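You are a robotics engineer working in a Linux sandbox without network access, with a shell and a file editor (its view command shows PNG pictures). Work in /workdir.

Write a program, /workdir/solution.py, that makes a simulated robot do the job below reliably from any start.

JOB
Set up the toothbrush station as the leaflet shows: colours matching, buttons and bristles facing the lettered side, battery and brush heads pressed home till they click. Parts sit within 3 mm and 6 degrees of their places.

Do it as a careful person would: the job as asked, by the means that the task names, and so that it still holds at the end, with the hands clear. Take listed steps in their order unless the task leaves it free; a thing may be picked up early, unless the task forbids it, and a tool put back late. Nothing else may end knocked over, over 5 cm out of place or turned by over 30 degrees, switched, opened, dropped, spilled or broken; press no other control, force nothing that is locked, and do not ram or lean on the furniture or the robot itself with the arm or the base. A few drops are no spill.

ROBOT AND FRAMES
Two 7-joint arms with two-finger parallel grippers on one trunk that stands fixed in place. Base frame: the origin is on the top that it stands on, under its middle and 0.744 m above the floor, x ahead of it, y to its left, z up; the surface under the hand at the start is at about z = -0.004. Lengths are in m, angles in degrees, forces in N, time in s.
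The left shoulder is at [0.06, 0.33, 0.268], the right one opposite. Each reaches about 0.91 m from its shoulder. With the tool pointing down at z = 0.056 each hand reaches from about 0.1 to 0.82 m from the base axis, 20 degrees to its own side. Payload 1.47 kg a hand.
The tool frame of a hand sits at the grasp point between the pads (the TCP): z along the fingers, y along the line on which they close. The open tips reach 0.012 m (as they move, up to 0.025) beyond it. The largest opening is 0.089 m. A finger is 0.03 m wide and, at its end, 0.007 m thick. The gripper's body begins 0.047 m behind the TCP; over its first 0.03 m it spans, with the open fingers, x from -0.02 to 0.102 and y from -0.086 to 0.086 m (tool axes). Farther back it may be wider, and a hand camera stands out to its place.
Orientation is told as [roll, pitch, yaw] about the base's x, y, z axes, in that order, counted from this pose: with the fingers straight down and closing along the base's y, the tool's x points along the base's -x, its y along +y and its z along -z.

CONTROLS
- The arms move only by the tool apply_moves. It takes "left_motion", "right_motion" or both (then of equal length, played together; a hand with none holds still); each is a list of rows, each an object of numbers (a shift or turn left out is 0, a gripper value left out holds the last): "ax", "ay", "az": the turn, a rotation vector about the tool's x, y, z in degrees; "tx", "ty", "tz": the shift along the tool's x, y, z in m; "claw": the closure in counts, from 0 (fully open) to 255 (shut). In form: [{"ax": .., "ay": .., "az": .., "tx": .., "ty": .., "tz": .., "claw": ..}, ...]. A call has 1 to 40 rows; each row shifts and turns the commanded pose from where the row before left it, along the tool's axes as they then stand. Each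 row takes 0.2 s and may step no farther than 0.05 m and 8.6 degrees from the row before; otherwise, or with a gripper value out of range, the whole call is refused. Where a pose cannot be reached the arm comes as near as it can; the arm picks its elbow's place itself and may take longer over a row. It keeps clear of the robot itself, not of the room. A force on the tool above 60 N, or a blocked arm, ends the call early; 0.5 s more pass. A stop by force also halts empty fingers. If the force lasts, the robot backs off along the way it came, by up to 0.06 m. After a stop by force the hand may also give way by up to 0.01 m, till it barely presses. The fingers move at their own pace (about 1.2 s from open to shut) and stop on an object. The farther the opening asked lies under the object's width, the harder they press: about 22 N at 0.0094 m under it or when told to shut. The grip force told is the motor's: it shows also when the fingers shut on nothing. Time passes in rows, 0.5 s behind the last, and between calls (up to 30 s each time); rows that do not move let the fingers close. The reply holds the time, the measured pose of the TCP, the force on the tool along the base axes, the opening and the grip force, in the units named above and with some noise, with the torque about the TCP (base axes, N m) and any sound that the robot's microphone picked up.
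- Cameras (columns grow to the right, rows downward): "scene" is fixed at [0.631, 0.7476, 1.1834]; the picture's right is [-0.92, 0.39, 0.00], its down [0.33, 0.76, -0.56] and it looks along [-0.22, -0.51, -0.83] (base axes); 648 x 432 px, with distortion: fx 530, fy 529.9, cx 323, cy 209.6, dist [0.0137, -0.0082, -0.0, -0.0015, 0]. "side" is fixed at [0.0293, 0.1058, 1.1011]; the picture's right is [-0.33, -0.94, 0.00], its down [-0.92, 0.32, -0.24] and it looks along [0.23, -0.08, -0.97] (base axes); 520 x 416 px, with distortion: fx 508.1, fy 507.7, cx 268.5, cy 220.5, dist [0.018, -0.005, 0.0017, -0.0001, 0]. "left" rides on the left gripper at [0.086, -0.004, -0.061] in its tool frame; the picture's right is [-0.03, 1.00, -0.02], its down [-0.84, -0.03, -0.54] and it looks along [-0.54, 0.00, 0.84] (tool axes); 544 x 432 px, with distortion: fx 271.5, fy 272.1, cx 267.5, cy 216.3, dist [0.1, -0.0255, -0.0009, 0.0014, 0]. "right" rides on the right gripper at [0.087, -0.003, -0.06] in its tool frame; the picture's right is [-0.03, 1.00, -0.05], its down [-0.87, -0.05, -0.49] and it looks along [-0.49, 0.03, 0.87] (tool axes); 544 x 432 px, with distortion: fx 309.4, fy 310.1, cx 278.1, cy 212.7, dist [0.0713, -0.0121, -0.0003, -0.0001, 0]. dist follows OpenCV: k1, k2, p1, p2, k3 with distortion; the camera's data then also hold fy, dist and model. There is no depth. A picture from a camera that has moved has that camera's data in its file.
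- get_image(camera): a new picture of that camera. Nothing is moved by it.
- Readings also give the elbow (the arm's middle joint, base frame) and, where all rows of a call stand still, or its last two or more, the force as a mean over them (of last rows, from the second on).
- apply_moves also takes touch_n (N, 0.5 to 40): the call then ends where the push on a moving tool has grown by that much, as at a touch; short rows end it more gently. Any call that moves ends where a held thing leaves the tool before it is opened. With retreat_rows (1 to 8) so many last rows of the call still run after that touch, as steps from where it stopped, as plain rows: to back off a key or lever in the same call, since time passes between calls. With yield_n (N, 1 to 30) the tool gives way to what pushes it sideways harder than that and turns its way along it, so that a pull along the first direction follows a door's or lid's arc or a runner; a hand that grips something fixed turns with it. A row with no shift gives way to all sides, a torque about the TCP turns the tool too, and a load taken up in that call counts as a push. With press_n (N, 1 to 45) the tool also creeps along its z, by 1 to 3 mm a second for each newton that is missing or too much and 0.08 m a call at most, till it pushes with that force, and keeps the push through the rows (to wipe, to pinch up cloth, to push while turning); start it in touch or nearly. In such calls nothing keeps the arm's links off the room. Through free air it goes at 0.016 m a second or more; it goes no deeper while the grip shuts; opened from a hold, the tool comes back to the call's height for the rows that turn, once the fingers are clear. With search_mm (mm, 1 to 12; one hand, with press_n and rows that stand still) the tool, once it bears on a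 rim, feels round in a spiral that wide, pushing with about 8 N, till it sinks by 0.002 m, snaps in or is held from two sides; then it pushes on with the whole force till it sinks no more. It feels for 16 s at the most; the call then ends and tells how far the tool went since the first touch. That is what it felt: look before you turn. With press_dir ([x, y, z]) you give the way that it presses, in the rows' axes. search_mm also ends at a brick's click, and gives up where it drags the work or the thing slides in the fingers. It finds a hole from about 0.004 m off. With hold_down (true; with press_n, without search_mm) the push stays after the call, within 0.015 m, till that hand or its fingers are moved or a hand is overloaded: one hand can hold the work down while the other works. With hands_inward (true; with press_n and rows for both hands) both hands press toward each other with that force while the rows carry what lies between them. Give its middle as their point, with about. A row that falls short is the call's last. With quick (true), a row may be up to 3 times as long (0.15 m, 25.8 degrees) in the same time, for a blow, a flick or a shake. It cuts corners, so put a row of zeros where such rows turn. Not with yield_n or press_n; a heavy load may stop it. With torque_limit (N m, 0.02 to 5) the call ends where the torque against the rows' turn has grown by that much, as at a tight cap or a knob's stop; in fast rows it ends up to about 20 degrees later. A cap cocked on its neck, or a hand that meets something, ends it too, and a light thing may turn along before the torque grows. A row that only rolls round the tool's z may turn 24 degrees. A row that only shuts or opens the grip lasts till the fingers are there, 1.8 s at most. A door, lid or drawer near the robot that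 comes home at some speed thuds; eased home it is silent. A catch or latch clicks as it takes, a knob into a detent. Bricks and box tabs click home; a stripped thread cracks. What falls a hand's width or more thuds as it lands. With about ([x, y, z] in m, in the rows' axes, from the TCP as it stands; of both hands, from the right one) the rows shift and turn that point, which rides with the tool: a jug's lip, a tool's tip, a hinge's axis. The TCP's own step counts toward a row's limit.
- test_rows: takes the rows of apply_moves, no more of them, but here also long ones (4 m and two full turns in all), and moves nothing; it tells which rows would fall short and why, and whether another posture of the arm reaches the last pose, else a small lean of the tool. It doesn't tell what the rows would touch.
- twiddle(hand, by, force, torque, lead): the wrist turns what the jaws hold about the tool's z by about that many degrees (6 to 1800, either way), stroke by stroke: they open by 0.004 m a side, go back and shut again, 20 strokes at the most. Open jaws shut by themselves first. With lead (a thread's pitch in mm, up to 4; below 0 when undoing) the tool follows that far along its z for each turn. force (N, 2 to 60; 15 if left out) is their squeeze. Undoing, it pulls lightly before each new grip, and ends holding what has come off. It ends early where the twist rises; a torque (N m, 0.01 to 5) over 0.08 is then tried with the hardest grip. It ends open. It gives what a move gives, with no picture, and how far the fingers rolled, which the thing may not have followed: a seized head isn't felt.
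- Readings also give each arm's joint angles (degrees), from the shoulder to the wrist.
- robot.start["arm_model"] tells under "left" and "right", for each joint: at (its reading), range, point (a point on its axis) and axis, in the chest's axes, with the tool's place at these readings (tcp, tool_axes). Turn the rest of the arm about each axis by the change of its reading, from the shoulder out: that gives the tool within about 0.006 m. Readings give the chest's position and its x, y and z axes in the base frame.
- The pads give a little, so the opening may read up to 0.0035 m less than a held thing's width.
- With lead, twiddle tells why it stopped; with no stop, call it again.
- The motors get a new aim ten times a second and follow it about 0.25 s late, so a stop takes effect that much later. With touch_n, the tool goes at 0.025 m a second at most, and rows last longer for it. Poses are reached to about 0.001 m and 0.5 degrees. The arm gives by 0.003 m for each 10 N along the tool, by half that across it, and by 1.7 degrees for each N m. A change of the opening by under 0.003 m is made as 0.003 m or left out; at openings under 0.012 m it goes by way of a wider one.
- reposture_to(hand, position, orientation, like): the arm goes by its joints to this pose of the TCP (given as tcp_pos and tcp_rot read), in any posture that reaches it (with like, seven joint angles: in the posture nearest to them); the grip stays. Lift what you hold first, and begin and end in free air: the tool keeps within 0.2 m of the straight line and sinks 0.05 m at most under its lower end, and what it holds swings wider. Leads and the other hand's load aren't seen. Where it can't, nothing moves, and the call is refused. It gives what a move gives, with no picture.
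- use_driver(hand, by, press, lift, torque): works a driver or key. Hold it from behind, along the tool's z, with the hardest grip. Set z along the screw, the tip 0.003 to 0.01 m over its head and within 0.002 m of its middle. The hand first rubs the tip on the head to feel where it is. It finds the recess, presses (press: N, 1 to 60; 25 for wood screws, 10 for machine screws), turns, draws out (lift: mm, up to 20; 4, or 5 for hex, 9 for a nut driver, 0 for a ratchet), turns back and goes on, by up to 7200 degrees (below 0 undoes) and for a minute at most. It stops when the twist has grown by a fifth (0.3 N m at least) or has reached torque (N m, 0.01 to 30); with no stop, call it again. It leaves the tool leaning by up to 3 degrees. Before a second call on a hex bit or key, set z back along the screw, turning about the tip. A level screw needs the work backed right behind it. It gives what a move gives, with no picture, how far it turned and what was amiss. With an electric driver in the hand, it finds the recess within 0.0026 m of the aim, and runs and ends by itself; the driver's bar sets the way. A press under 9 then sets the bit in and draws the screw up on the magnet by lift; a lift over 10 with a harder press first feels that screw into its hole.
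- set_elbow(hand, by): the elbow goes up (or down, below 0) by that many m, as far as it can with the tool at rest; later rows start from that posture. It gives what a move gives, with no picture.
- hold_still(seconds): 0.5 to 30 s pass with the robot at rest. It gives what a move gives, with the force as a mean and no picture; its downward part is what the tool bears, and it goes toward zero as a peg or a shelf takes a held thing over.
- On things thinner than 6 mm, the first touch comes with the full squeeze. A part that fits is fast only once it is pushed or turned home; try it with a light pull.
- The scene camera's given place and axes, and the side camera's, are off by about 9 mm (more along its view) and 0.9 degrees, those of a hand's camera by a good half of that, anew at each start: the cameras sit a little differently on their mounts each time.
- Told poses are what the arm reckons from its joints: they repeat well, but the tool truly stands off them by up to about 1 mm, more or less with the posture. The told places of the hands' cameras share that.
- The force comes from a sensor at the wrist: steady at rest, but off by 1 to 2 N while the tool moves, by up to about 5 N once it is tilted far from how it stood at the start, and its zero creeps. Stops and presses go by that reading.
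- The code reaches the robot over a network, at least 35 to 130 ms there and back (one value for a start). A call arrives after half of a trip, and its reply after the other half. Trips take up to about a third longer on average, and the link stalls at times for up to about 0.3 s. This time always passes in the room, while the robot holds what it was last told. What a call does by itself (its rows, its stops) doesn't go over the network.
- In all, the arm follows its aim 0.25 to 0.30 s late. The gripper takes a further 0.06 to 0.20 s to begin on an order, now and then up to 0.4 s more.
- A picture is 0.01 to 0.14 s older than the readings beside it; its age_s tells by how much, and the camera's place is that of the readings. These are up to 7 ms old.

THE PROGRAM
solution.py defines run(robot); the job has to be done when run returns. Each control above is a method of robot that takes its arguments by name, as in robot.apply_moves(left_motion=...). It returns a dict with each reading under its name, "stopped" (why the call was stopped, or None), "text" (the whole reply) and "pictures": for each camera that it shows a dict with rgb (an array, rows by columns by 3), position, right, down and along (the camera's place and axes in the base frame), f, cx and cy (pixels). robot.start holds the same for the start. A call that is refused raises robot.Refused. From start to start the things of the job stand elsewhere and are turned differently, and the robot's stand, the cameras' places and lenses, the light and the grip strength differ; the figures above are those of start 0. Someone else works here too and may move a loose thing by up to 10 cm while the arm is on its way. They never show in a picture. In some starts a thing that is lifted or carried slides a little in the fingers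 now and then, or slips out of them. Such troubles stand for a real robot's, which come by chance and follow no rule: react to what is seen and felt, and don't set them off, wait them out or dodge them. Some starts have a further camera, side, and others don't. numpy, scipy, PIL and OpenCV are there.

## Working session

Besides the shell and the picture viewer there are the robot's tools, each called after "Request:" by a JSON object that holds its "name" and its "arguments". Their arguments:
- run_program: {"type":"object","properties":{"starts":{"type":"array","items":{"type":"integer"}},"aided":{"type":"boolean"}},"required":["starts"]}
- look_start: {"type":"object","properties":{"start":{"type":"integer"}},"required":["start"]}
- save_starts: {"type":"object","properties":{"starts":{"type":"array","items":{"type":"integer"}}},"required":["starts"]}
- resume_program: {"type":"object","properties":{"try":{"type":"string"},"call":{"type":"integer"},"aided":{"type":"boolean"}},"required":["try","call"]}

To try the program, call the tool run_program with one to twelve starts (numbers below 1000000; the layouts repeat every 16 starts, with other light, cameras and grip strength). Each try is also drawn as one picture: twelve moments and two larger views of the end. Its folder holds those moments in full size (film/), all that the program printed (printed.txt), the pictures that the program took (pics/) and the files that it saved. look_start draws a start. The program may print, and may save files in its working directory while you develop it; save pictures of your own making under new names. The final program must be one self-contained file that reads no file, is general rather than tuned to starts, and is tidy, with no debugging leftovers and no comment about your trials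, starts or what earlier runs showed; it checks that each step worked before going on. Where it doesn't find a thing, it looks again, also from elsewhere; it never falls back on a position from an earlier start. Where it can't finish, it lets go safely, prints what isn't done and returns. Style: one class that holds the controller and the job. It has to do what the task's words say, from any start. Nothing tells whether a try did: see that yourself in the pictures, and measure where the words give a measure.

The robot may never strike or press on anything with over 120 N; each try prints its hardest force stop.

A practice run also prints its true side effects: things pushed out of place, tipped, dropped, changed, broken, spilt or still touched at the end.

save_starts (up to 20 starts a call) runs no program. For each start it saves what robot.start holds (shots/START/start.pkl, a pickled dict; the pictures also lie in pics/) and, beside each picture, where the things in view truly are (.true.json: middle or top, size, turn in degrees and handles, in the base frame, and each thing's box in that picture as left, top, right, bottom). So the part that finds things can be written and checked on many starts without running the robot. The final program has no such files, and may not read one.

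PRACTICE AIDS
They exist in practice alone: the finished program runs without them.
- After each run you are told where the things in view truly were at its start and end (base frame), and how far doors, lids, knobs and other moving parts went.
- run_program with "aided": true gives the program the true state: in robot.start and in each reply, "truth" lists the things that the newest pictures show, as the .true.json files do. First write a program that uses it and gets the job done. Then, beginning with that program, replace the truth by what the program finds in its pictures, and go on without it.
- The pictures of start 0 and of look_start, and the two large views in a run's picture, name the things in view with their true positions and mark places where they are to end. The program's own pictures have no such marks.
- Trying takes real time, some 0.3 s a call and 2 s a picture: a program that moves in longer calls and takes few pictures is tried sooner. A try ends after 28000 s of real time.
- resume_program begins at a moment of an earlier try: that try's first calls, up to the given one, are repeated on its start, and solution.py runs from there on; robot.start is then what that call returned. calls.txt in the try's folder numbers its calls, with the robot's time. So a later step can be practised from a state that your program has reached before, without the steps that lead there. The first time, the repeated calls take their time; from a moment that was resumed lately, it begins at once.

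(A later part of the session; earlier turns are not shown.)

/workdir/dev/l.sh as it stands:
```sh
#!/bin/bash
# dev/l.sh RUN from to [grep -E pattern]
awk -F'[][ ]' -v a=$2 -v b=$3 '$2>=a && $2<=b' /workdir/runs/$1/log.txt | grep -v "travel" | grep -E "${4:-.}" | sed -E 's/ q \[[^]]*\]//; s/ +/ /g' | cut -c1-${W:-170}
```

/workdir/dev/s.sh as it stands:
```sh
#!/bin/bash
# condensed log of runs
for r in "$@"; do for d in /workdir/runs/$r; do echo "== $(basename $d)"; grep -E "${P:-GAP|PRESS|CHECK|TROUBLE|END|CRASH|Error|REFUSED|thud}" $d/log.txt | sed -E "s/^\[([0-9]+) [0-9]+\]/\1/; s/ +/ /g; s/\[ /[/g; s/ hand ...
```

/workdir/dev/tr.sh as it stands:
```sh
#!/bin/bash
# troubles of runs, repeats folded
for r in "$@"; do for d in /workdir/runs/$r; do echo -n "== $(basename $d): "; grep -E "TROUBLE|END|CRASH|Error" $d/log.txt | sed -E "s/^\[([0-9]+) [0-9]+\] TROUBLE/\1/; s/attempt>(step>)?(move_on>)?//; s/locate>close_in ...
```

Request:
{"name": "run_program", "arguments": {"starts": [2,3,6,10,11,13,14,15], "aided": true}}

```text
start 2: the program ran to its end; ended at 1284 s after 830 calls; force stops 0; side effects: none; picture: runs/015_start2/film.png
truly, at the start (base frame, m): station base middle [0.281, 0.068, 0.015], turned -52.0 degrees; blue toothbrush handle middle [0.338, 0.384, 0.069], turned -83.0 degrees; blue brush collar middle [0.449, 0.45, -0.003], turned -43.0 degrees; pink toothbrush handle middle [0.292, 0.293, 0.069], turned -83.0 degrees; pink brush collar middle [0.409, 0.375, -0.003], turned 112.0 degrees; green toothbrush handle middle [0.455, 0.268, 0.069], turned -82.0 degrees; green brush collar middle [0.356, 0.329, -0.003], turned 61.0 degrees; floss box middle [0.209, -0.287, 0.015], turned -173.0 degrees; sand timer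 middle [0.412, -0.129, 0.031], turned -60.0 degrees; rinse cup middle [0.169, -0.167, 0.029], turned 49.0 degrees; brush head middle [0.362, -0.157, 0.041], turned -92.0 degrees; brush head middle [0.357, -0.185, 0.041], turned -103.0 degrees; brush head middle [0.357, -0.226, 0.041], turned -80.0 degrees; battery pack middle [0.482, -0.317, 0.004], turned -41.0 degrees; lid middle [0.727, -0.29, 0.26], turned -105.0 degrees; leaflet middle [0.636, 0.073, 0.122], turned -92.0 degrees
truly, at the end (base frame, m): station base middle [0.281, 0.068, 0.015], turned -52.0 degrees; blue toothbrush handle middle [0.201, 0.134, 0.089], turned -52.0 degrees; blue brush collar middle [0.201, 0.134, 0.143], turned -126.0 degrees; pink toothbrush handle middle [0.235, 0.091, 0.089], turned -52.0 degrees; pink brush collar middle [0.235, 0.09, 0.143], turned 44.0 degrees; green toothbrush handle middle [0.269, 0.046, 0.089], turned -51.0 degrees; green brush collar middle [0.269, 0.046, 0.143], turned 9.0 degrees; floss box middle [0.339, 0.06, 0.035], turned 128.0 degrees; sand timer middle [0.377, 0.007, 0.051], turned -37.0 degrees; rinse cup middle [0.316, -0.011, 0.049], turned 44.0 degrees; brush head middle [0.234, 0.089, 0.185], turned -52.0 degrees; brush head middle [0.2, 0.132, 0.184], turned -53.0 degrees; brush head middle [0.268, 0.045, 0.185], turned -53.0 degrees; battery pack middle [0.268, 0.151, 0.03], turned -53.0 degrees; parts bin middle [0.389, 0.587, 0.06], turned -84.0 degrees; parts bin middle [0.425, -0.436, 0.06], turned -117.0 degrees

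start 3: the program ran to its end; ended at 1426 s after 878 calls; force stops 0; side effects: none; picture: runs/015_start3/film.png
truly, at the start (base frame, m): station base middle [0.329, 0.119, 0.018], turned -171.0 degrees; blue toothbrush handle middle [0.22, 0.324, 0.074], turned -36.0 degrees; blue brush collar middle [0.078, 0.188, 0.0], turned -51.0 degrees; pink toothbrush handle middle [0.356, 0.281, 0.074], turned -36.0 degrees; pink brush collar middle [0.09, 0.238, 0.0], turned -9.0 degrees; green toothbrush handle middle [0.267, 0.388, 0.074], turned -120.0 degrees; green brush collar middle [0.298, 0.256, 0.0], turned 178.0 degrees; floss box middle [0.438, -0.094, 0.018], turned -14.0 degrees; sand timer middle [0.111, 0.08, 0.035], turned -34.0 degrees; rinse cup middle [0.515, -0.148, 0.032], turned -153.0 degrees; brush head middle [0.336, -0.121, 0.045], turned -87.0 degrees; brush head middle [0.33, -0.158, 0.045], turned -91.0 degrees; brush head middle [0.336, -0.191, 0.045], turned -87.0 degrees; battery pack middle [0.231, -0.325, 0.007], turned 167.0 degrees; lid middle [0.685, -0.184, 0.263], turned -52.0 degrees; leaflet middle [0.625, 0.138, 0.132], turned -81.0 degrees
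truly, at the end (base frame, m): station base middle [0.33, 0.119, 0.018], turned -171.0 degrees; blue toothbrush handle middle [0.43, 0.159, 0.095], turned -168.0 degrees; blue brush collar middle [0.43, 0.16, 0.15], turned -15.0 degrees; pink toothbrush handle middle [0.374, 0.151, 0.095], turned -169.0 degrees; pink brush collar middle [0.374, 0.151, 0.15], turned 30.0 degrees; green toothbrush handle middle [0.318, 0.141, 0.095], turned -170.0 degrees; green brush collar middle [0.318, 0.141, 0.15], turned 158.0 degrees; floss box middle [0.295, 0.071, 0.039], turned 10.0 degrees; sand timer middle [0.229, 0.062, 0.056], turned -54.0 degrees; rinse cup middle [0.243, 0.126, 0.053], turned -114.0 degrees; brush head middle [0.43, 0.161, 0.193], turned -171.0 degrees; brush head middle [0.317, 0.143, 0.193], turned -170.0 degrees; brush head middle [0.374, 0.153, 0.193], turned -171.0 degrees; battery pack middle [0.412, 0.09, 0.034], turned 9.0 degrees; parts bin middle [0.295, 0.658, 0.055], turned -87.0 degrees; parts bin middle [0.414, -0.422, 0.055], turned -87.0 degrees

start 6: the program ran to its end; ended at 1273 s after 849 calls; force stops 0; side effects: none; picture: runs/015_start6/film.png
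truly, at the start (base frame, m): station base middle [0.26, 0.051, 0.015], turned -80.0 degrees; blue toothbrush handle middle [0.307, 0.431, 0.07], turned -81.0 degrees; blue brush collar middle [0.163, 0.415, -0.003], turned 137.0 degrees; pink toothbrush handle middle [0.196, 0.231, 0.07], turned -56.0 degrees; pink brush collar middle [0.369, 0.114, -0.003], turned -65.0 degrees; green toothbrush handle middle [0.264, 0.275, 0.07], turned -73.0 degrees; green brush collar middle [0.361, 0.069, -0.003], turned 179.0 degrees; floss box middle [0.38, -0.391, 0.015], turned -1.0 degrees; sand timer middle [0.302, -0.369, 0.031], turned -94.0 degrees; rinse cup middle [0.449, 0.014, 0.029], turned 102.0 degrees; brush head middle [0.316, -0.171, 0.042], turned -72.0 degrees; brush head middle [0.317, -0.212, 0.042], turned -83.0 degrees; brush head middle [0.323, -0.257, 0.042], turned -78.0 degrees; battery pack middle [0.11, 0.055, 0.004], turned 136.0 degrees; lid middle [0.621, -0.303, 0.26], turned -125.0 degrees; lid middle [0.595, 0.401, 0.102], turned -37.0 degrees
truly, at the end (base frame, m): station base middle [0.26, 0.051, 0.015], turned -80.0 degrees; blue toothbrush handle middle [0.219, 0.149, 0.091], turned -80.0 degrees; blue brush collar middle [0.219, 0.149, 0.146], turned 87.0 degrees; pink toothbrush handle middle [0.229, 0.092, 0.091], turned -79.0 degrees; pink brush collar middle [0.228, 0.093, 0.146], turned -82.0 degrees; green toothbrush handle middle [0.239, 0.037, 0.091], turned -80.0 degrees; green brush collar middle [0.239, 0.037, 0.146], turned 157.0 degrees; floss box middle [0.309, 0.016, 0.036], turned 101.0 degrees; sand timer middle [0.32, -0.049, 0.052], turned -84.0 degrees; rinse cup middle [0.256, -0.037, 0.05], turned 113.0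 degrees; brush head middle [0.217, 0.149, 0.189], turned -79.0 degrees; brush head middle [0.237, 0.037, 0.188], turned -79.0 degrees; brush head middle [0.227, 0.092, 0.188], turned -80.0 degrees; battery pack middle [0.288, 0.133, 0.031], turned -79.0 degrees; parts bin middle [0.306, 0.588, 0.052], turned -84.0 degrees; parts bin middle [0.38, -0.503, 0.052], turned -87.0 degrees

start 10: the program ran to its end; ended at 1582 s after 886 calls; force stops 0; side effects: none; picture: runs/015_start10/film.png
truly, at the start (base frame, m): station base middle [0.329, 0.063, 0.02], turned -90.0 degrees; blue toothbrush handle middle [0.452, 0.402, 0.078], turned -126.0 degrees; blue brush collar middle [0.228, 0.288, 0.001], turned 71.0 degrees; pink toothbrush handle middle [0.275, 0.257, 0.078], turned -75.0 degrees; green toothbrush handle middle [0.359, 0.339, 0.078], turned -119.0 degrees; green brush collar middle [0.469, 0.084, 0.001], turned -63.0 degrees; floss box middle [0.151, -0.092, 0.02], turned 143.0 degrees; sand timer middle [0.477, -0.254, 0.037], turned 34.0 degrees; rinse cup middle [0.537, -0.268, 0.035], turned 108.0 degrees; brush head middle [0.358, -0.174, 0.048], turned -81.0 degrees; brush head middle [0.344, -0.207, 0.048], turned -105.0 degrees; brush head middle [0.352, -0.251, 0.048], turned -76.0 degrees; battery pack middle [0.152, 0.004, 0.008], turned -33.0 degrees; lid middle [0.665, -0.318, 0.264], turned -46.0 degrees; laundry detergent middle [0.665, -0.318, 0.139], turned -46.0 degrees; leaflet middle [0.61, 0.067, 0.129], turned -90.0 degrees
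truly, at the end (base frame, m): station base middle [0.329, 0.063, 0.02], turned -90.0 degrees; blue toothbrush handle middle [0.303, 0.172, 0.1], turned -88.0 degrees; blue brush collar middle [0.303, 0.173, 0.158], turned 56.0 degrees; pink toothbrush handle middle [0.304, 0.113, 0.1], turned -89.0 degrees; pink brush collar middle [0.103, 0.4, 0.001], turned -66.0 degrees; green toothbrush handle middle [0.305, 0.052, 0.1], turned -90.0 degrees; green brush collar middle [0.469, 0.084, 0.001], turned -63.0 degrees; floss box middle [0.373, 0.018, 0.042], turned 91.0 degrees; sand timer middle [0.371, -0.051, 0.059], turned 64.0 degrees; rinse cup middle [0.308, -0.027, 0.057], turned 93.0 degrees; brush head middle [0.358, -0.174, 0.048], turned -81.0 degrees; brush head middle [0.344, -0.207, 0.048], turned -105.0 degrees; brush head middle [0.352, -0.251, 0.048], turned -76.0 degrees; battery pack middle [0.372, 0.143, 0.037], turned -90.0 degrees; parts bin middle [0.386, -0.485, 0.059], turned -83.0 degrees; parts bin middle [0.396, 0.578, 0.059], turned -100.0 degrees
Not done: pink collar, green collar, blue handle's head, pink handle's head, green handle's head (there is no room to take the pink collar)

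start 11: the program ran to its end; ended at 1665 s after 1071 calls; force stops 0; side effects: none; picture: runs/015_start11/film.png
truly, at the start (base frame, m): station base middle [0.319, -0.094, 0.021], turned -162.0 degrees; blue toothbrush handle middle [0.447, 0.147, 0.076], turned -92.0 degrees; blue brush collar middle [0.276, 0.104, 0.003], turned 77.0 degrees; pink toothbrush handle middle [0.443, 0.197, 0.076], turned -95.0 degrees; pink brush collar middle [0.161, 0.037, 0.003], turned 92.0 degrees; green toothbrush handle middle [0.393, 0.196, 0.076], turned -56.0 degrees; green brush collar middle [0.311, 0.236, 0.003], turned 14.0 degrees; floss box middle [0.2, -0.277, 0.021], turned -82.0 degrees; sand timer middle [0.107, -0.258, 0.037], turned 71.0 degrees; rinse cup middle [0.425, -0.451, 0.035], turned -68.0 degrees; brush head middle [0.344, -0.319, 0.048], turned -107.0 degrees; brush head middle [0.324, -0.341, 0.048], turned -95.0 degrees; brush head middle [0.347, -0.417, 0.048], turned -100.0 degrees; battery pack middle [0.261, -0.48, 0.01], turned 64.0 degrees; parts bin middle [0.391, -0.644, 0.057], turned -90.0 degrees; leaflet middle [0.588, -0.116, 0.134], turned -90.0 degrees
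truly, at the end (base frame, m): station base middle [0.324, -0.094, 0.021], turned -162.0 degrees; blue toothbrush handle middle [0.416, -0.039, 0.097], turned -162.0 degrees; blue brush collar middle [0.416, -0.039, 0.152], turned 68.0 degrees; pink toothbrush handle middle [0.361, -0.057, 0.097], turned -165.0 degrees; pink brush collar middle [0.361, -0.056, 0.152], turned 109.0 degrees; green toothbrush handle middle [0.307, -0.074, 0.097], turned -162.0 degrees; green brush collar middle [0.307, -0.074, 0.152], turned -28.0 degrees; floss box middle [0.296, -0.147, 0.042], turned -162.0 degrees; sand timer middle [0.232, -0.164, 0.058], turned 74.0 degrees; rinse cup middle [0.237, -0.099, 0.056], turned 10.0 degrees; brush head middle [0.415, -0.038, 0.194], turned -162.0 degrees; brush head middle [0.36, -0.055, 0.195], turned -162.0 degrees; brush head middle [0.306, -0.072, 0.195], turned -162.0 degrees; battery pack middle [0.419, -0.107, 0.043], turned 18.0 degrees; parts bin middle [0.334, 0.465, 0.057], turned -93.0 degrees; parts bin middle [0.391, -0.644, 0.057], turned -90.0 degrees

start 13: the program ran to its end; ended at 1212 s after 751 calls; force stops 0; side effects: none; picture: runs/015_start13/film.png
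truly, at the start (base frame, m): station base middle [0.194, -0.02, 0.013], turned -84.0 degrees; blue toothbrush handle middle [0.35, 0.297, 0.067], turned -55.0 degrees; blue brush collar middle [0.352, 0.193, -0.005], turned -65.0 degrees; pink toothbrush handle middle [0.363, 0.416, 0.067], turned -66.0 degrees; pink brush collar middle [0.262, 0.489, -0.005], turned 136.0 degrees; green toothbrush handle middle [0.362, 0.114, 0.067], turned -62.0 degrees; green brush collar middle [0.477, 0.049, -0.005], turned -178.0 degrees; floss box middle [0.237, -0.313, 0.013], turned -169.0 degrees; sand timer middle [0.209, -0.273, 0.028], turned -29.0 degrees; rinse cup middle [0.095, -0.217, 0.026], turned 101.0 degrees; brush head middle [0.376, -0.198, 0.039], turned -102.0 degrees; brush head middle [0.381, -0.254, 0.039], turned -68.0 degrees; brush head middle [0.394, -0.3, 0.039], turned -95.0 degrees; battery pack middle [0.468, -0.235, 0.001], turned -130.0 degrees; lid middle [0.684, -0.256, 0.258], turned -100.0 degrees; laundry detergent middle [0.684, -0.256, 0.133], turned -100.0 degrees
truly, at the end (base frame, m): station base middle [0.194, -0.019, 0.013], turned -84.0 degrees; blue toothbrush handle middle [0.161, 0.081, 0.088], turned -84.0 degrees; blue brush collar middle [0.16, 0.08, 0.142], turned -104.0 degrees; pink toothbrush handle middle [0.166, 0.026, 0.088], turned -84.0 degrees; pink brush collar middle [0.166, 0.026, 0.142], turned 97.0 degrees; green toothbrush handle middle [0.172, -0.031, 0.088], turned -84.0 degrees; green brush collar middle [0.172, -0.031, 0.142], turned 143.0 degrees; floss box middle [0.239, -0.056, 0.033], turned 96.0 degrees; sand timer middle [0.244, -0.122, 0.049], turned -22.0 degrees; rinse cup middle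 [0.182, -0.104, 0.047], turned 122.0 degrees; brush head middle [0.17, -0.031, 0.184], turned -84.0 degrees; brush head middle [0.164, 0.025, 0.183], turned -84.0 degrees; brush head middle [0.159, 0.081, 0.183], turned -88.0 degrees; battery pack middle [0.227, 0.06, 0.028], turned -84.0 degrees; parts bin middle [0.351, 0.613, 0.058], turned -84.0 degrees; parts bin middle [0.429, -0.459, 0.058], turned -101.0 degrees

start 14: the program ran to its end; ended at 1616 s after 1082 calls; force stops 0; side effects: none; picture: runs/015_start14/film.png
truly, at the start (base frame, m): station base middle [0.202, -0.122, 0.016], turned 2.0 degrees; blue toothbrush handle middle [0.189, 0.09, 0.071], turned -97.0 degrees; blue brush collar middle [0.303, 0.364, -0.002], turned 110.0 degrees; pink toothbrush handle middle [0.296, 0.17, 0.071], turned -52.0 degrees; pink brush collar middle [0.417, 0.315, -0.002], turned -7.0 degrees; green toothbrush handle middle [0.424, 0.231, 0.071], turned -99.0 degrees; green brush collar middle [0.431, 0.12, -0.002], turned 91.0 degrees; floss box middle [0.188, -0.423, 0.016], turned 43.0 degrees; sand timer middle [0.486, -0.159, 0.032], turned 149.0 degrees; rinse cup middle [0.4, 0.023, 0.03], turned -107.0 degrees; brush head middle [0.334, -0.305, 0.043], turned -100.0 degrees; brush head middle [0.32, -0.33, 0.043], turned -104.0 degrees; brush head middle [0.316, -0.431, 0.043], turned -102.0 degrees; battery pack middle [0.374, -0.287, 0.004], turned -82.0 degrees; lid middle [0.633, -0.428, 0.26], turned -131.0 degrees; laundry detergent middle [0.633, -0.428, 0.135], turned -131.0 degrees
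truly, at the end (base frame, m): station base middle [0.202, -0.122, 0.016], turned 2.0 degrees; blue toothbrush handle middle [0.098, -0.15, 0.092], turned 2.0 degrees; blue brush collar middle [0.098, -0.149, 0.147], turned -139.0 degrees; pink toothbrush handle middle [0.156, -0.148, 0.092], turned 1.0 degrees; pink brush collar middle [0.157, -0.147, 0.147], turned -133.0 degrees; green toothbrush handle middle [0.213, -0.144, 0.092], turned 2.0 degrees; green brush collar middle [0.212, -0.145, 0.147], turned 49.0 degrees; floss box middle [0.243, -0.078, 0.037], turned -178.0 degrees; sand timer middle [0.31, -0.077, 0.053], turned 168.0 degrees; rinse cup middle [0.289, -0.139, 0.051], turned -121.0 degrees; brush head middle [0.098, -0.152, 0.19], turned 1.0 degrees; brush head middle [0.156, -0.15, 0.19], turned 0.0 degrees; brush head middle [0.212, -0.146, 0.19], turned 0.0 degrees; battery pack middle [0.124, -0.083, 0.031], turned 2.0 degrees; parts bin middle [0.347, -0.583, 0.052], turned -121.0 degrees; parts bin middle [0.377, 0.485, 0.052], turned -90.0 degrees

start 15: the program ran to its end; ended at 1346 s after 838 calls; force stops 0; side effects: none; picture: runs/015_start15/film.png
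truly, at the start (base frame, m): station base middle [0.319, 0.101, 0.014], turned -90.0 degrees; blue toothbrush handle middle [0.453, 0.4, 0.068], turned -52.0 degrees; blue brush collar middle [0.334, 0.352, -0.003], turned -97.0 degrees; pink toothbrush handle middle [0.486, 0.209, 0.068], turned -113.0 degrees; pink brush collar middle [0.405, 0.373, -0.003], turned -119.0 degrees; green toothbrush handle middle [0.267, 0.275, 0.068], turned -110.0 degrees; green brush collar middle [0.212, 0.196, -0.003], turned -77.0 degrees; floss box middle [0.208, 0.043, 0.014], turned -160.0 degrees; sand timer middle [0.432, -0.252, 0.03], turned -30.0 degrees; rinse cup middle [0.269, -0.245, 0.028], turned -91.0 degrees; brush head middle [0.339, -0.16, 0.041], turned -100.0 degrees; brush head middle [0.329, -0.254, 0.041], turned -81.0 degrees; brush head middle [0.344, -0.297, 0.041], turned -91.0 degrees; battery pack middle [0.452, 0.059, 0.003], turned 116.0 degrees; leaflet middle [0.638, 0.081, 0.12], turned -93.0 degrees; lid middle [0.684, -0.327, 0.26], turned -82.0 degrees
truly, at the end (base frame, m): station base middle [0.32, 0.103, 0.014], turned -90.0 degrees; blue toothbrush handle middle [0.297, 0.204, 0.089], turned -89.0 degrees; blue brush collar middle [0.297, 0.204, 0.142], turned -124.0 degrees; pink toothbrush handle middle [0.297, 0.148, 0.089], turned -90.0 degrees; pink brush collar middle [0.297, 0.148, 0.142], turned -165.0 degrees; green toothbrush handle middle [0.297, 0.093, 0.089], turned -88.0 degrees; green brush collar middle [0.297, 0.093, 0.142], turned -78.0 degrees; floss box middle [0.36, 0.061, 0.035], turned -90.0 degrees; sand timer middle [0.359, -0.004, 0.05], turned -1.0 degrees; rinse cup middle [0.299, 0.019, 0.048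], turned -62.0 degrees; brush head middle [0.295, 0.148, 0.183], turned -90.0 degrees; brush head middle [0.295, 0.204, 0.184], turned -90.0 degrees; brush head middle [0.295, 0.093, 0.183], turned -88.0 degrees; battery pack middle [0.36, 0.177, 0.029], turned -90.0 degrees; parts bin middle [0.385, -0.512, 0.057], turned -92.0 degrees; parts bin middle [0.421, 0.576, 0.057], turned -92.0 degrees
```

```bash
cd /workdir; dev/tr.sh '015_*'; P="PLAN battery|GAP battery|PRESS|CHECK battery|snap|click|truth battery" dev/s.sh 015_start11
```

```text
== 015_start10:  | 211 battery moved take>seize | 683 pink collar slipped insert>travel>go>follow>arrived>check_grip | 728 no room to take pink collar set_aside(x18) | [886 1582] END real 2154 cpu 652 
== 015_start11:  | 379 arm does not reach its goal take>seize>travel | 661 blue collar does not go in insert | [1071 1665] END real 2123 cpu 408 
== 015_start13:  | [751 1212] END real 1677 cpu 326 
== 015_start14:  | 559 pink collar slipped insert>travel>go>follow>arrived>check_grip | 628 arm does not reach its goal review>check>inspect>close_views>look_at>travel(x2) | 940 STOP take>seize>go(x2) | [1082 1616] END real 2016 cpu 405 
== 015_start15:  | 594 arm does not reach its goal take>seize>travel | [838 1346] END real 1888 cpu 431 
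== 015_start2:  | 145 battery moved set_aside>take>seize | [830 1284] END real 1716 cpu 318 
== 015_start3:  | 352 pink handle slipped insert>travel>go>follow>arrived>check_grip | [878 1426] END real 2009 cpu 499 
== 015_start6:  | 137 battery slid in fingers set_aside>take>go>follow>arrived>check_grip | 138 battery slipped free_hand>go>follow>arrived>check_grip | [849 1273] END real 1777 cpu 355 
== 015_start11
7 truth battery pack [0.261, -0.48, 0.01] 64.0 90|146 PLAN battery cost 2.3 pitch -15 spin -174 open 0.084 [0.3936 -0.2052 0.0107] yaw -156.5 lean 90.0|159 truth battery pack [0.4, -0.22, 0.055] 24.0 90|168 truth battery pack [0.4, -0.219, 0.01] 23.0 90|174 PLAN battery cost 7.1 pitch -30 spin -28 open 0.084 [0.24 0.02 0.0005] yaw 103.4 lean 0.0|186 truth battery pack [0.24, 0.02, 0.057] -77.0 1|195 truth battery pack [0.241, 0.02, 0.016] -77.0 0|201 PLAN battery cost 1.5 pitch 0 spin 90 open 0.038 [0.4032 -0.111 0.0214] yaw -162.6 lean 0.0|212 truth battery pack [0.419, -0.106, 0.06] 17.0 1|214 truth battery pack [0.424, -0.105, 0.066] 17.0 6|216 GAP battery (0, 0) 7.3|227 PRESS False [-4. -1. 33.] [0.8 1.4 -7.4]|235 truth battery pack [0.423, -0.106, 0.044] 17.0 14|239 CHECK battery 0.48 [-0.7 -0.7 1.8] 0.8 -9.0|254 PRESS False [-5. -1. 50.] [0.3 0.6 3.8]|265 CHECK battery 0.5 [-0.4 -1. 0.7] 1.8 -9.0|279 PRESS False [-8. -2. 49.] [0.2 1. 4.3]|286 truth battery pack [0.421, -0.106, 0.044] 18.0 13|290 CHECK battery 0.4 [2.2 0. 2.7] 1.0 -11.1|298 CHECK battery 0.41 [0.3 0.2 6.2] 0.3 -1.2|306 CHECK battery 0.43 [1.3 2.3 0.4] 0.3 10.4|321 PRESS False [-7. -2. 49.] [0.3 0.1 5.5]|332 CHECK battery 0.45 [1.1 2.8 0.4] 0.9 8.6|340 CHECK battery 0.48 [1.3 2.9 0.5] 1.3 8.5|353 PRESS False [-10. -6. 49.] [-0.2 0.7 5.5]|364 CHECK battery 0.45 [0.1 2.3 -0.2] 0.5 8.9|641 truth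 battery pack [0.419, -0.107, 0.043] 18.0 13|841 heard': 'snap'}|841 PRESS True [-0. -0. 14.] [0.1 0.5 -0.3]|884 heard': 'snap'}|884 PRESS True [-1. -0. 16.] [0.7 0.4 0.5]|926 heard': 'snap'}|926 PRESS True [-1. -0. 13.] [1.4 0.3 0.4]|962 CHECK battery 0.56 [0.1 0.3 6.6] 0.3 -1.8|970 CHECK battery 0.61 [1.8 0.8 2.5] 1.6 7.7|984 PRESS False [-10. -2. 49.] [-0.5 0.6 4.5]|995 CHECK battery 0.64 [0.2 1.6 1.3] 0.6 9.0|1010 PRESS False [-7. -1. 49.] [-0.9 0.1 4.4]|1021 CHECK battery 0.64 [0.5 1.8 1.8] 0.5 9.2|
```

```bash
cd /workdir && W=200 dev/l.sh 015_start11 201 240 | cut -c1-200; cat dev/v.py | sed -n 20,60p
```

```text
[201 376] PLAN battery cost 1.5 pitch 0 spin 90 open 0.038 [ 0.4032 -0.111 0.0214] yaw -162.6 lean 0.0
[202 400] . apply r 1 [0.2377, 0.0233, 0.1065] [-0.1, -7.0, -46.6] F [-0.2, -0.5, 0.4] w 0.0382 
[204 402] . apply r 6 [0.2359, 0.0333, 0.0779] [0.0, -0.1, -77.0] F [0.0, -0.4, 0.6] w 0.0382 
[205 402] fit 32 battery [38] q 0.51 sh 1.00 d [ 0. 2.1 -0. ] [ 0. 0. -0.7] [0.2361 0.0355 0.0005] yaw 102.6 lean 0.0
[206 404] . apply r 2 {'touch_n': 6} [0.236, 0.0354, 0.0444] [-0.1, 0.3, -77.4] F [0.0, -0.2, 0.6] w 0.0382 
[207 406] . apply r 1 [0.2363, 0.0355, 0.0445] [-0.1, 0.4, -77.4] F [-0.1, -0.3, 0.6] w 0.0209 
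[207 406] gripped 0.0203 0.0209
[208 406] . apply r 1 [0.2359, 0.0351, 0.0745] [-0.1, 0.3, -77.4] F [0.2, -0.4, -0.3] w 0.0209 
[210 410] . apply r 14 [0.4036, -0.1103, 0.1121] [-0.1, 0.1, 17.5] F [-0.2, -0.2, -0.3] w 0.0209 
[211 412] . apply r 1 {'touch_n': 6} [0.4029, -0.1108, 0.0882] [-0.1, -0.2, 17.4] F [-0.2, -0.3, 0.0] w 0.0209 
[212 412] truth battery pack [0.419, -0.106, 0.06] 17.0 1
[212 412] fit 33 battery [39] q 0.29 sh 0.52 d [-0.7 0.7 0. ] [-0. -0.5 0. ] [ 0.4024 -0.1102 0.0442] yaw -162.6 lean 0.3
[212 412] fit 34 battery [39] q 0.56 sh 0.55 d [-7. -1.4 -4.3] [-0. -5.5 0. ] [ 0.396 -0.1123 0.04 ] yaw -162.6 lean 5.3
[212 412] fit 35 base [39] q 0.68 sh 0.41 d [-0.1 0.3 0. ] [-0. -0. -0.] [ 0.3184 -0.0936 0.0005] yaw -162.6 lean 0.0
[213 413] . apply r 1 [0.4056, -0.1102, 0.0927] [-0.1, -5.4, 17.3] F [-0.4, -0.6, -0.1] w 0.0209 
[214 413] truth battery pack [0.424, -0.105, 0.066] 17.0 6
[214 413] fit 36 battery [40] q 0.44 sh 0.58 d [-0.2 0.8 -0. ] [ 0. 0.2 -0. ] [ 0.4028 -0.1095 0.044 ] yaw -162.7 lean 0.1
[214 413] fit 37 battery [40] q 0.50 sh 0.58 d [-4. -0.4 -3.2] [-0. -6.4 0. ] [ 0.3989 -0.1107 0.0408] yaw -162.7 lean 6.5
[214 413] fit 38 base [40] q 0.70 sh 0.39 d [-0.2 -0.2 0. ] [-0. -0. -0.] [ 0.3182 -0.0937 0.0005] yaw -162.6 lean 0.0
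[215 414] . apply r 2 [0.4064, -0.1116, 0.0864] [-0.1, -5.4, 17.4] F [0.0, -0.4, -0.3] w 0.0209 
[216 417] . apply r 13 {'touch_n': 4} [0.406, -0.1107, 0.0773] [-0.1, -5.4, 17.3] F [-0.3, 0.1, -0.2] w 0.0209 {'stopped': "stopped in row 8 (right hand): TOUCH"}
[216 417] GAP battery (0, 0) 7.3
[217 418] . apply r 1 [0.4058, -0.1108, 0.075] [0.0, -5.4, 17.4] F [-0.2, 0.8, 0.0] w 0.0209 
[218 418] . apply r 1 [0.4065, -0.1112, 0.0735] [-0.1, -5.6, 17.3] F [-0.6, -0.6, 2.5] w 0.0209 
[219 419] . apply r 1 [0.4065, -0.1107, 0.0732] [0.0, -6.0, 17.3] F [-2.2, -2.4, 8.8] w 0.0209 
[220 420] . apply r 1 [0.4066, -0.1103, 0.0727] [0.0, -6.4, 17.3] F [-1.8, -2.5, 12.4] w 0.0209 
[221 421] . apply r 1 [0.4062, -0.1104, 0.0715] [0.0, -6.6, 17.3] F [-3.7, -1.9, 15.4] w 0.0209 
[222 422] . apply r 1 [0.4055, -0.1108, 0.0687] [0.0, -6.7, 17.4] F [-4.0, -2.0, 15.6] w 0.0209 
[223 423] . apply r 1 [0.405, -0.1106, 0.0668] [0.0, -6.5, 17.4] F [-5.0, -2.7, 20.4] w 0.0209 
[224 424] . apply r 1 [0.4054, -0.1105, 0.0665] [0.1, -6.3, 17.4] F [-6.6, -2.1, 25.0] w 0.0209 
[225 424] . apply r 1 [0.4063, -0.1103, 0.0653] [0.1, -6.2, 17.4] F [-6.5, -2.7, 27.6] w 0.0209 
[226 425] . apply r 1 [0.4063, -0.1104, 0.0651] [0.2, -6.5, 17.4] F [-5.6, -1.3, 31.8] w 0.0209 
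[227 426] . apply r 1 [0.4066, -0.1102, 0.0626] [0.2, -6.9, 17.4] F [-4.4, -1.3, 33.0] w 0.0209 
[227 426] PRESS False [-4. -1. 33.] [ 0.8 1.4 -7.4]
[228 427] . apply r 1 [0.4053, -0.1115, 0.063] [-0.1, -5.3, 17.3] F [-0.3, -0.2, -0.3] w 0.0209 
[229 428] . apply r 1 [0.4054, -0.1115, 0.0631] [-0.1, -5.4, 17.3] F [-0.1, -0.4, 0.4] w 0.0338 
[230 429] . apply r 1 [0.4059, -0.1115, 0.0972] [-0.1, -5.4, 17.4] F [0.0, -0.2, 0.5] w 0.0338 
[231 431] . apply r 1 [0.4061, -0.1118, 0.0968] [-0.1, -5.4, 17.3] F [-0.2, -0.3, 0.4] w 0.0886 
[234 434] . apply r 5 [0.3991, -0.112, 0.1235] [0.1, -6.8, -2.5] F [-0.3, -0.5, 0.2] w 0.0886 
[235 434] truth station base [0.321, -0.094, 0.021] -163.0 0
[235 434] truth battery pack [0.423, -0.106, 0.044] 17.0 14
[238 439] . apply r 8 [0.3999, -0.109, 0.1229] [0.2, -7.0, -42.7] F [-0.3, -0.4, 0.3] w 0.0886 
[239 439] fit 39 base [41, 42] q 0.64 sh 0.97 d [ 2. -0.2 0. ] [-0. 0. -0.] [ 0.3202 -0.0939 0.0005] yaw -162.7 lean 0.0
[239 439] fit 40 battery [41, 42] q 0.48 sh 2.00 d [-0.7 -0.7 1.8] [-0.6 0.5 -9. ] [ 0.4042 -0.1118 0.0232] yaw -171.6 lean 0.8
[239 439] fit 41 battery [41, 42] q 0.49 sh 2.00 d [0.6 0.6 1.5] [-0. 0.1 -6.1] [ 0.4056 -0.1105 0.0268] yaw -168.8 lean 0.1
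[239 439] fit 42 battery [41, 42] q 0.52 sh 2.00 d [-1.6 1. -3.9] [ 0.2 -0.5 -4.8] [ 0.4034 -0.1101 0.0294] yaw -167.5 lean 0.5
[239 439] CHECK battery 0.48 [-0.7 -0.7 1.8] 0.8 -9.0
                x,y=project(v,apply(v.tool,UP*0.05))[0].astype(int);box=[max(x-110,0),max(y-110,0),x+110,y+80]
            ims.append(overlay(v,[([Record(**s) for s in f['solids']],f['pose'],f['scale'])],zoom=-size,pad=25,box=box));lab.append(f"{k}/{i} {f['name']} {f['quality']:.2f}")
    return ims,lab
if __name__=='__main__' and ':' in sys.argv[1]:
    ims=[];lab=[]
    for a in sys.argv[1:]:
        r,ids=a.split(':');i,l=fit_images(r.replace('_','_start'),map(int,ids.split(',')));ims+=i;lab+=l
    mosaic(ims,'/workdir/viz/v.png',cols=min(4,len(ims)),labels=lab)
elif __name__=='__main__':
    D=data(sys.argv[1]);ims=[];lab=[];mode=sys.argv[2];ids=[int(a) for a in sys.argv[3:]]
    if mode=='fits': pass
    elif mode=='views':
        mosaic([getview(D,i).image for i in ids],'/workdir/viz/v.png',cols=min(3,len(ids)),labels=ids,gain=1.3,scale=1 if len(ids)>1 else 2)
    elif mode=='map':
        m=D['maps'][ids[0]];im=np.dstack([np.clip(m['heights'].astype(float)*600+80*(m['heights']>0),0,255)]*3).astype(np.uint8)
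        for t in make_parts()+[Record(name='base',skin=skin(BASE,.005))]:
            if m['poses'][t.name] is not None: im[footprint(apply(m['poses'][t.name],t.skin*m['scale']),0.001)]=(0,255,0)
        mosaic([im.transpose(1,0,2)[::-1,::-1]],'/workdir/viz/v.png',cols=1,scale=1.6)
```

```bash
cd /workdir && W=200 dev/l.sh 015_start11 186 201 "truth|search|fit|PLAN"; python dev/v.py 015_11:32,33,34,40; sed -n 75,228p src/c_vision.py
```

```text
[186 360] truth battery pack [0.24, 0.02, 0.057] -77.0 1
[186 360] fit 28 battery [35] q 0.98 sh 0.57 d [-0.3 -0.1 0.1] [ 1.3 -0. -0. ] [0.24 0.0198 0.0451] yaw 103.5 lean 1.5
[186 360] fit 29 battery [35] q 0.98 sh 0.57 d [-0.4 -0.1 -0.4] [ 1.1 -0. -0. ] [0.2399 0.0198 0.0446] yaw 103.5 lean 1.3
[195 372] truth battery pack [0.241, 0.02, 0.016] -77.0 0
[199 376] search battery [36, 37] 1.05 [0.2361 0.0334 0.0005] yaw 103.2 lean 0.0
[199 376] fit 30 blue collar [36, 37] q 0.65 sh 2.00 d [-0.5 0.7 -0. ] [ 0. 0. -0.] [0.2747 0.1043 0.0013] yaw -0.0 lean 0.0
[199 376] fit 31 pink collar [36, 37] q 0.52 sh 2.00 d [-0.4 1.3 -0. ] [0. 0. 0.] [0.1605 0.0378 0.0013] yaw 0.0 lean 0.0
[199 376] search blue handle's head [36, 37] 0.88 None
[199 376] search green handle's head [36, 37] 1.11 None
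[201 376] PLAN battery cost 1.5 pitch 0 spin 90 open 0.038 [ 0.4032 -0.111 0.0214] yaw -162.6 lean 0.0
    if colour == "pale":
        lighter = cv2.morphologyEx(colour_map(view, "light"), cv2.MORPH_TOPHAT, np.ones((31, 31)))
        return ramp(lighter, 0.7, 4) * colour_map(view, "white")
    if colour == "bristles":
        beside = cv2.dilate(colour_map(view, "pale"), np.ones((11, 11)))
        return colour_map(view, "stripe") * (0.3 + 0.7 * beside) * ramp(np.abs(hue - 160), 70, 45)
    if colour in ("table", "dim"):
        return plain_grey(view)[colour == "dim"]
    if colour == "light":
        return 4 * np.log(view.image[..., 1:].mean(2) + 10)
    return -4 * np.log(value + 10)


def plain_grey(view):
    """The table, which is large, smooth and colourless, and the other greys that are no lighter."""
    shade = cv2.GaussianBlur(colour_map(view, "dark"), (0, 0), 0.9)
    edges = cv2.morphologyEx(shade, cv2.MORPH_GRADIENT, np.ones((3, 3)))
    grey = (colour_map(view, "white") > 0.5) & (view.clear > 0)
    smooth = ndimage.binary_erosion(grey & (edges < max(0.25, 3 * np.median(edges))), iterations=2)
    labels, _ = ndimage.label(smooth)
    sizes = np.bincount(labels.ravel(), smooth.ravel())
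    shades = np.bincount(labels.ravel(), (shade * smooth).ravel()) / np.maximum(sizes, 1)
    usual = shades[sizes.argmax()]
    table = ((sizes > 0.04 * smooth.size) & (shades > usual - 1.2))[labels]
    table = ndimage.binary_dilation(table, iterations=4)
    return table, ndimage.binary_opening(grey & ~table & (shade > usual - 0.3), iterations=3)


# ---------------------------------------------------------------- fitting outlines

def border_profiles(view, solids, pose, scale, reach):
    """Looks for colour borders across a thing's expected outline, up to reach (m) to each side."""
    eye = apply(inverse(pose), view.pose[:3, 3]) / scale
    pixel = np.linalg.norm(eye) / view.lens[0, 0]
    points, normals, colours = outline(solids, eye, max(1.2 * MM, 2.5 * pixel))
    points, normals = apply(pose, points * scale), normals @ pose[:3, :3].T
    pixels, depths = project(view, points)
    seen = (depths > 0.02) & (sample(view.clear, pixels)[0] > 0) if len(points) else depths > 0
    if seen.sum() < 6:
        return None
    share = seen.mean()
    points, normals, colours, pixels, depths = (
        a[seen] for a in (points, normals, colours, pixels, depths))
    across = normals @ view.pose[:3, :2]
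    gain = view.lens[0, 0] / depths / np.linalg.norm(across, axis=1)
    half = int(np.clip(2 * reach * np.median(gain), 6, 60)) + 4
    lines = pixels[:, None] + unit(across)[:, None] * (np.arange(-half, half + 1) / 2)[:, None]
    rgb = sample(view.image, lines)
    step = np.linalg.norm(rgb[:, :-6] - rgb[:, 6:], axis=2)
    contrast = step / (0.3 * (rgb[:, 3:-3].mean(2) + 10))
    for colour in set(colours) - {"any"}:
        amount = sample(colour_map(view, colour), lines[colours == colour])
        fall = 1.3 * (amount[:, :-6] - amount[:, 6:])
        contrast[colours == colour] = np.abs(fall) if colour == "dark" else fall
    contrast = (contrast.clip(0, 1) * sample(view.clear, lines)[:, 3:-3])[:, 1:-1]
    slope = np.linalg.norm(rgb[:, 4:-2] - rgb[:, 2:-4], axis=2) + 1e-6
    before, here, after = slope[:, :-2], slope[:, 1:-1], slope[:, 2:]
    peak = (here >= before) & (here > after)
    strength = peak * contrast * (here / ndimage.maximum_filter1d(here, 7, axis=1)) ** 2
    fine = peak * (before - after) / np.minimum(before - 2 * here + after, -1e-6) / 2
    offsets = (np.arange(4 - half, half - 3) + fine) / 2
    return Record(view=view, points=points, pull=normals * gain[:, None], contrast=contrast,
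                  strength=strength, offsets=offsets, share=share)


def motion_rows(profile, pivot):
    """How each outline point moves across its border (pixels) with a shift and a turn."""
    return np.hstack([profile.pull, np.cross(profile.points - pivot, profile.pull)])


def nearest_borders(profile, expected, window):
    weights = profile.strength * np.exp(-0.5 * ((profile.offsets - expected[:, None]) / window) ** 2)
    best = np.arange(len(weights)), weights.argmax(1)
    return profile.offsets[best], weights[best]


def best_guess(profiles, rows, spread):
    """The best of many trial steps, judged by the contrast along the outline."""
    random = np.random.default_rng(0)
    best = np.zeros(len(spread))
    for width in (1.0, 0.3):
        trials = best + width * spread * random.normal(size=(400, len(spread)))
        trials[0] = best
        score = 0.0
        for profile, row in zip(profiles, rows):
            table = np.pad(profile.contrast, ((0, 0), (1, 1)))
            index = np.rint(2 * row @ trials.T).astype(int) + table.shape[1] // 2
            score = score + np.take_along_axis(table, index.clip(0, table.shape[1] - 1), 1).sum(0)
        doubt = np.sum((trials / np.maximum(spread, 1e-9)) ** 2, 1)
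        best = trials[np.argmax(score * (1 - 0.004 * doubt))]
    return best


def settle(profiles, rows, spread, step, drift, windows):
    """Least squares onto the nearest borders; drift is how far the fit has left its prior."""
    stiffness = 3.0 / np.maximum(spread, 1e-9) ** 2
    matrix = np.vstack(rows)
    for window in windows:
        found = [nearest_borders(p, row @ step, window) for p, row in zip(profiles, rows)]
        offsets, weights = (np.concatenate(column) for column in zip(*found))
        weighted = matrix.T * weights / window ** 2
        step = np.linalg.solve(weighted @ matrix + np.diag(stiffness),
                               weighted @ offsets - stiffness * drift)
    return step


def fit_pose(views, solids, pose, scale, spread, pivot=(0, 0, 0), rounds=3):
    """Fits a thing's pose to views. Spread is the doubt along and about the base axes, in mm and
    degrees. The result's quality is the part of the outline that lies on a border."""
    spread = np.r_[np.array(spread[:3]) * MM, np.radians(spread[3:])]
    drift = np.zeros(6)
    for index in range(rounds):
        reach = 2.5 * (spread[:3].max() + 0.02 * spread[3:].max()) if index == 0 else 2 * MM
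        profiles = [p for p in (border_profiles(v, solids, pose, scale, reach) for v in views) if p]
        if not profiles:
            return Record(pose=pose, quality=0.0, share=0.0)
        centre = apply(pose, pivot)
        rows = [motion_rows(p, centre) for p in profiles]
        step = best_guess(profiles, rows, spread) if index == 0 else np.zeros(6)
        step = settle(profiles, rows, spread, step, drift, (2.0, 1.4, 1.0, 0.8, 0.8))
        drift += step
        pose = shift(*centre) @ twist(step) @ shift(*-centre) @ pose
    weights = np.concatenate([nearest_borders(p, r @ step, 1.0)[1] for p, r in zip(profiles, rows)])
    return Record(pose=pose, quality=weights.mean(), share=sum(p.share for p in profiles))


def calibrate(views, pose, scale, corrections, reaches):
    """Fits the station base's pose and size together with the errors of both camera mounts."""
    mount = [5 * MM, 5 * MM, 12 * MM] + [np.radians(0.6)] * 3
    spread = np.array([0.01, 0.01, 0.01, 0, 0, 0.05, 0.04] + mount + mount)
    drift = np.zeros(len(spread))
    corrections = dict(corrections)
    for reach in reaches:
        windows = np.maximum(reach * np.array([0.55, 0.45, 0.35, 0.27]), 1.5)
        for view in views:
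            view.pose = view.told @ corrections[view.hand]
        profiles = [p for p in (border_profiles(v, BASE, pose, scale, reach * MM) for v in views) if p]
        rows = []
        for profile in profiles:
            camera = profile.view.pose
            own = -motion_rows(profile, camera[:3, 3]) @ np.kron(np.eye(2), camera[:3, :3])
            growth = np.sum(profile.pull * (profile.points - pose[:3, 3]), 1, keepdims=True)
            rows.append(np.hstack([motion_rows(profile, pose[:3, 3]), growth]
                                  + [own * (profile.view.hand == hand) for hand in SIDES]))
        step = settle(profiles, rows, spread, np.zeros(len(spread)), drift, windows)
        drift += step
        pose = placed(twist(step) @ pose, pose[:3, 3] + step[:3])
        scale *= 1 + step[6]
        for hand, own in zip(SIDES, (step[7:13], step[13:])):
            corrections[hand] = corrections[hand] @ twist(own)
    weights = np.concatenate([nearest_borders(p, r @ step, 1.5)[1] for p, r in zip(profiles, rows)])
    return Record(pose=pose, scale=scale, corrections=corrections, quality=weights.mean())
```

View /workdir/viz/v.png

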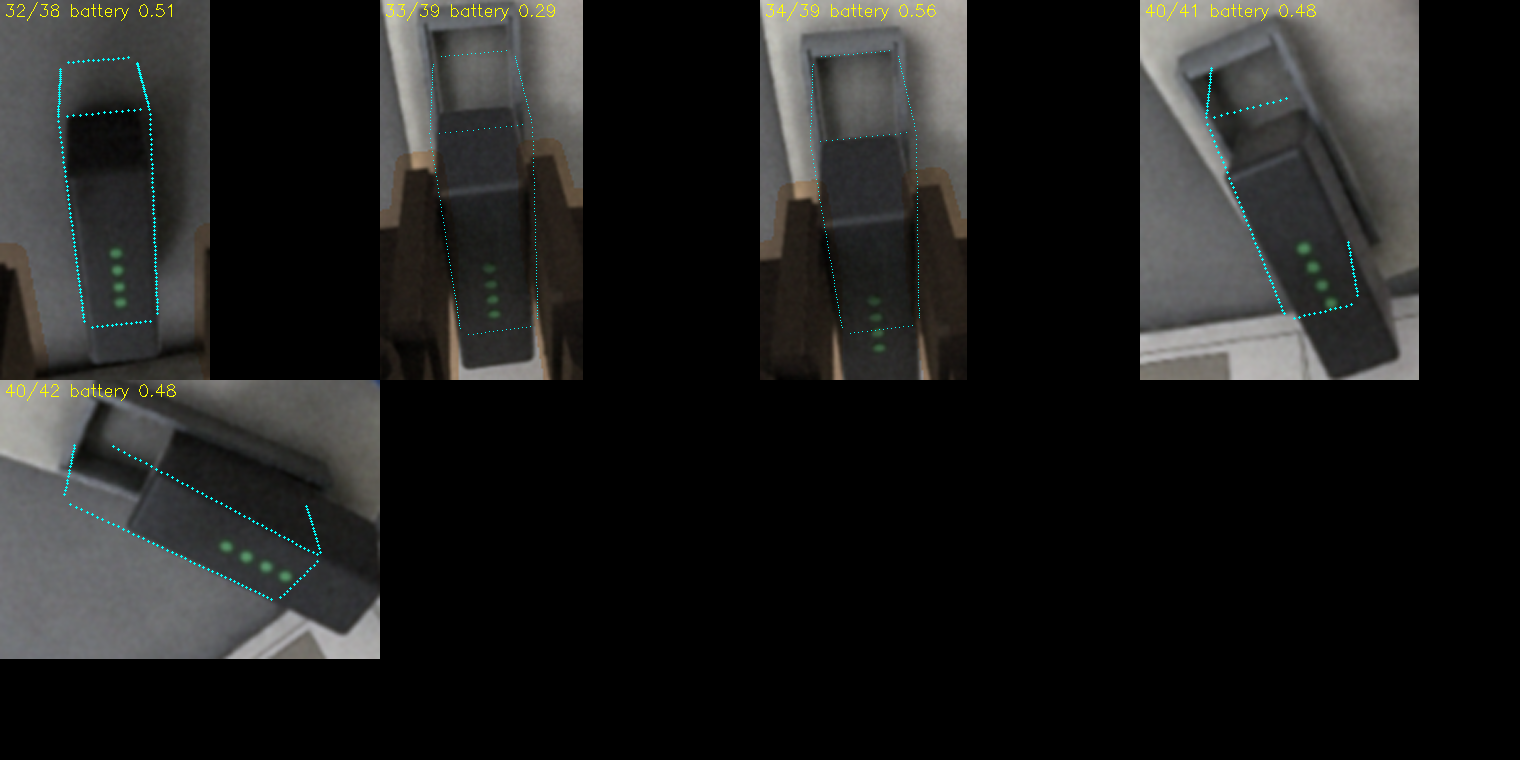

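```bash
cd /workdir && W=190 dev/l.sh 015_start10 660 730 "truth|search pink|PLAN|TROUB|touch_n|gripped|\[68[0-9]"; echo; W=190 dev/l.sh 015_start11 632 664 "truth|fit|PLAN|TROUB|GAP|gripped"
```

```text
[670 1158] search pink collar [111, 112] 1.36 [ 0.125 0.4613 -0.0023] yaw -0.0 lean 0.0
[670 1158] search pink handle's head [111, 112] 0.99 None
[672 1158] PLAN pink collar cost 6.7 pitch -30 spin 150 open 0.036 [0.3047 0.1132 0.1539] yaw -89.9 lean 0.0
[677 1175] . apply l 2 {'touch_n': 6} [0.1273, 0.4659, 0.0319] [0.0, -29.9, -120.1] F [0.5, 0.1, 0.9] w 0.0363 
[678 1177] . apply l 6 {'touch_n': 2.5} [0.1284, 0.4663, 0.0259] [-0.1, -29.8, -120.2] F [0.7, 0.0, 1.3] w 0.0363 {'stopped': "stopped in row 6 (left hand): TOUCH"}
[680 1179] . apply l 1 [0.1279, 0.466, 0.0278] [0.0, -29.8, -120.2] F [0.3, 0.3, 2.0] w 0.0183 
[680 1179] gripped 0.0185 0.0183
[681 1180] . apply l 1 [0.1274, 0.4661, 0.0572] [0.0, -29.8, -120.2] F [0.4, 0.3, 0.5] w 0.0183 
[683 1184] . apply l 22 [0.3574, 0.3654, 0.338] [-0.1, -30.2, -169.1] F [0.5, -0.4, 0.9] w 0.0 {'stopped': 'stopped in row 15 (left hand): the held thing left the tool;=', 'heard': 'thud'}
[683 1184] STATE
[684 1186] . apply l 1 [0.3576, 0.3655, 0.3379] [-0.1, -30.1, -169.0] F [0.4, 0.1, 0.8] w 0.012 
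[685 1186] . apply l 1 [0.3576, 0.3656, 0.3389] [-0.1, -30.1, -169.1] F [0.3, 0.2, 0.6] w 0.012 
[686 1188] . apply l 1 [0.3576, 0.3657, 0.3387] [-0.1, -30.1, -169.0] F [0.4, 0.3, 0.8] w 0.0888 
[689 1192] . apply l 8 [0.3466, 0.3683, 0.0767] [0.0, -7.1, -169.1] F [0.2, 0.2, 0.5] w 0.0888 
[690 1192] truth pink brush collar [0.103, 0.4, 0.001] -66.0 180
[694 1195] truth lid [0.708, 0.416, 0.112] -102.0 0
[694 1195] search pink collar [114, 115] 0.72 None
[702 1201] search pink collar [116, 117] 0.72 None
[710 1207] search pink collar [118, 119] 1.03 [ 0.102 0.4014 -0.0023] yaw 0.0 lean 0.0
[718 1218] search pink collar [120, 121] 1.29 [ 0.103 0.4002 -0.0023] yaw -0.0 lean 0.0
[718 1218] search pink handle's head [120, 121] 0.99 None
[726 1225] search pink collar [122, 123] 1.33 [ 0.1028 0.4003 -0.0023] yaw -0.0 lean 0.0
[726 1225] search pink handle's head [122, 123] 0.99 None
[728 1225] TROUBLE there is no room to take the pink collar attempt>step>move_on>set_aside

[633 1057] GAP blue collar (-1.3, 0) 6.0
[635 1060] GAP blue collar (1.3, 0) 5.7
[637 1063] GAP blue collar (0, -1.2) 6.2
[639 1066] GAP blue collar (0, 1.2) 5.9
[641 1067] truth battery pack [0.419, -0.107, 0.043] 18.0 13
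[641 1067] fit 177 blue collar [100] q 0.88 sh 0.59 d [0.3 0.1 0. ] [ 0.2 -0.7 0. ] [ 0.4139 -0.0393 0.1851] yaw 2.3 lean 0.4
[641 1067] fit 178 blue collar [100] q 0.91 sh 0.60 d [ 0.5 0.2 -0.2] [ 0.5 -2. 0. ] [ 0.4142 -0.0393 0.1849] yaw 2.3 lean 1.7
[641 1067] fit 179 blue handle [100] q 0.72 sh 0.95 d [0. 0.3 0. ] [-0. 0. -0.] [ 0.4147 -0.0398 0.0214] yaw -162.6 lean 0.0
[643 1073] GAP blue collar (0, 0) 6.2
[645 1076] GAP blue collar (-1.2, -1.1) 6.0
[647 1079] GAP blue collar (1.2, 1.1) 5.9
[649 1082] GAP blue collar (-1.2, 1.1) 5.9
[651 1084] GAP blue collar (1.2, -1.1) 5.9
[653 1087] GAP blue collar (-2.6, 0) 6.1
[655 1090] GAP blue collar (2.6, 0) 5.5
[657 1091] fit 180 blue collar [101] q 0.85 sh 0.60 d [-0.3 -0.2 0. ] [ 0.2 -0.9 0. ] [ 0.4137 -0.0397 0.1866] yaw 2.8 lean 0.9
[657 1091] fit 181 blue collar [101] q 0.91 sh 0.60 d [ 0. -0.1 -0.1] [ 0.8 -2.9 0. ] [ 0.414 -0.0396 0.1865] yaw 2.8 lean 3.0
[657 1091] fit 182 blue handle [101] q 0.73 sh 0.94 d [ 0. -0.3 -0. ] [-0. 0. -0.] [ 0.4147 -0.0401 0.0214] yaw -162.6 lean 0.0
[659 1097] GAP blue collar (0, 0) 6.0
[660 1114] GAP2 blue collar [ 3. -0.9 5.9]
[661 1116] TROUBLE the blue collar does not go in attempt>step>move_on>insert
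```

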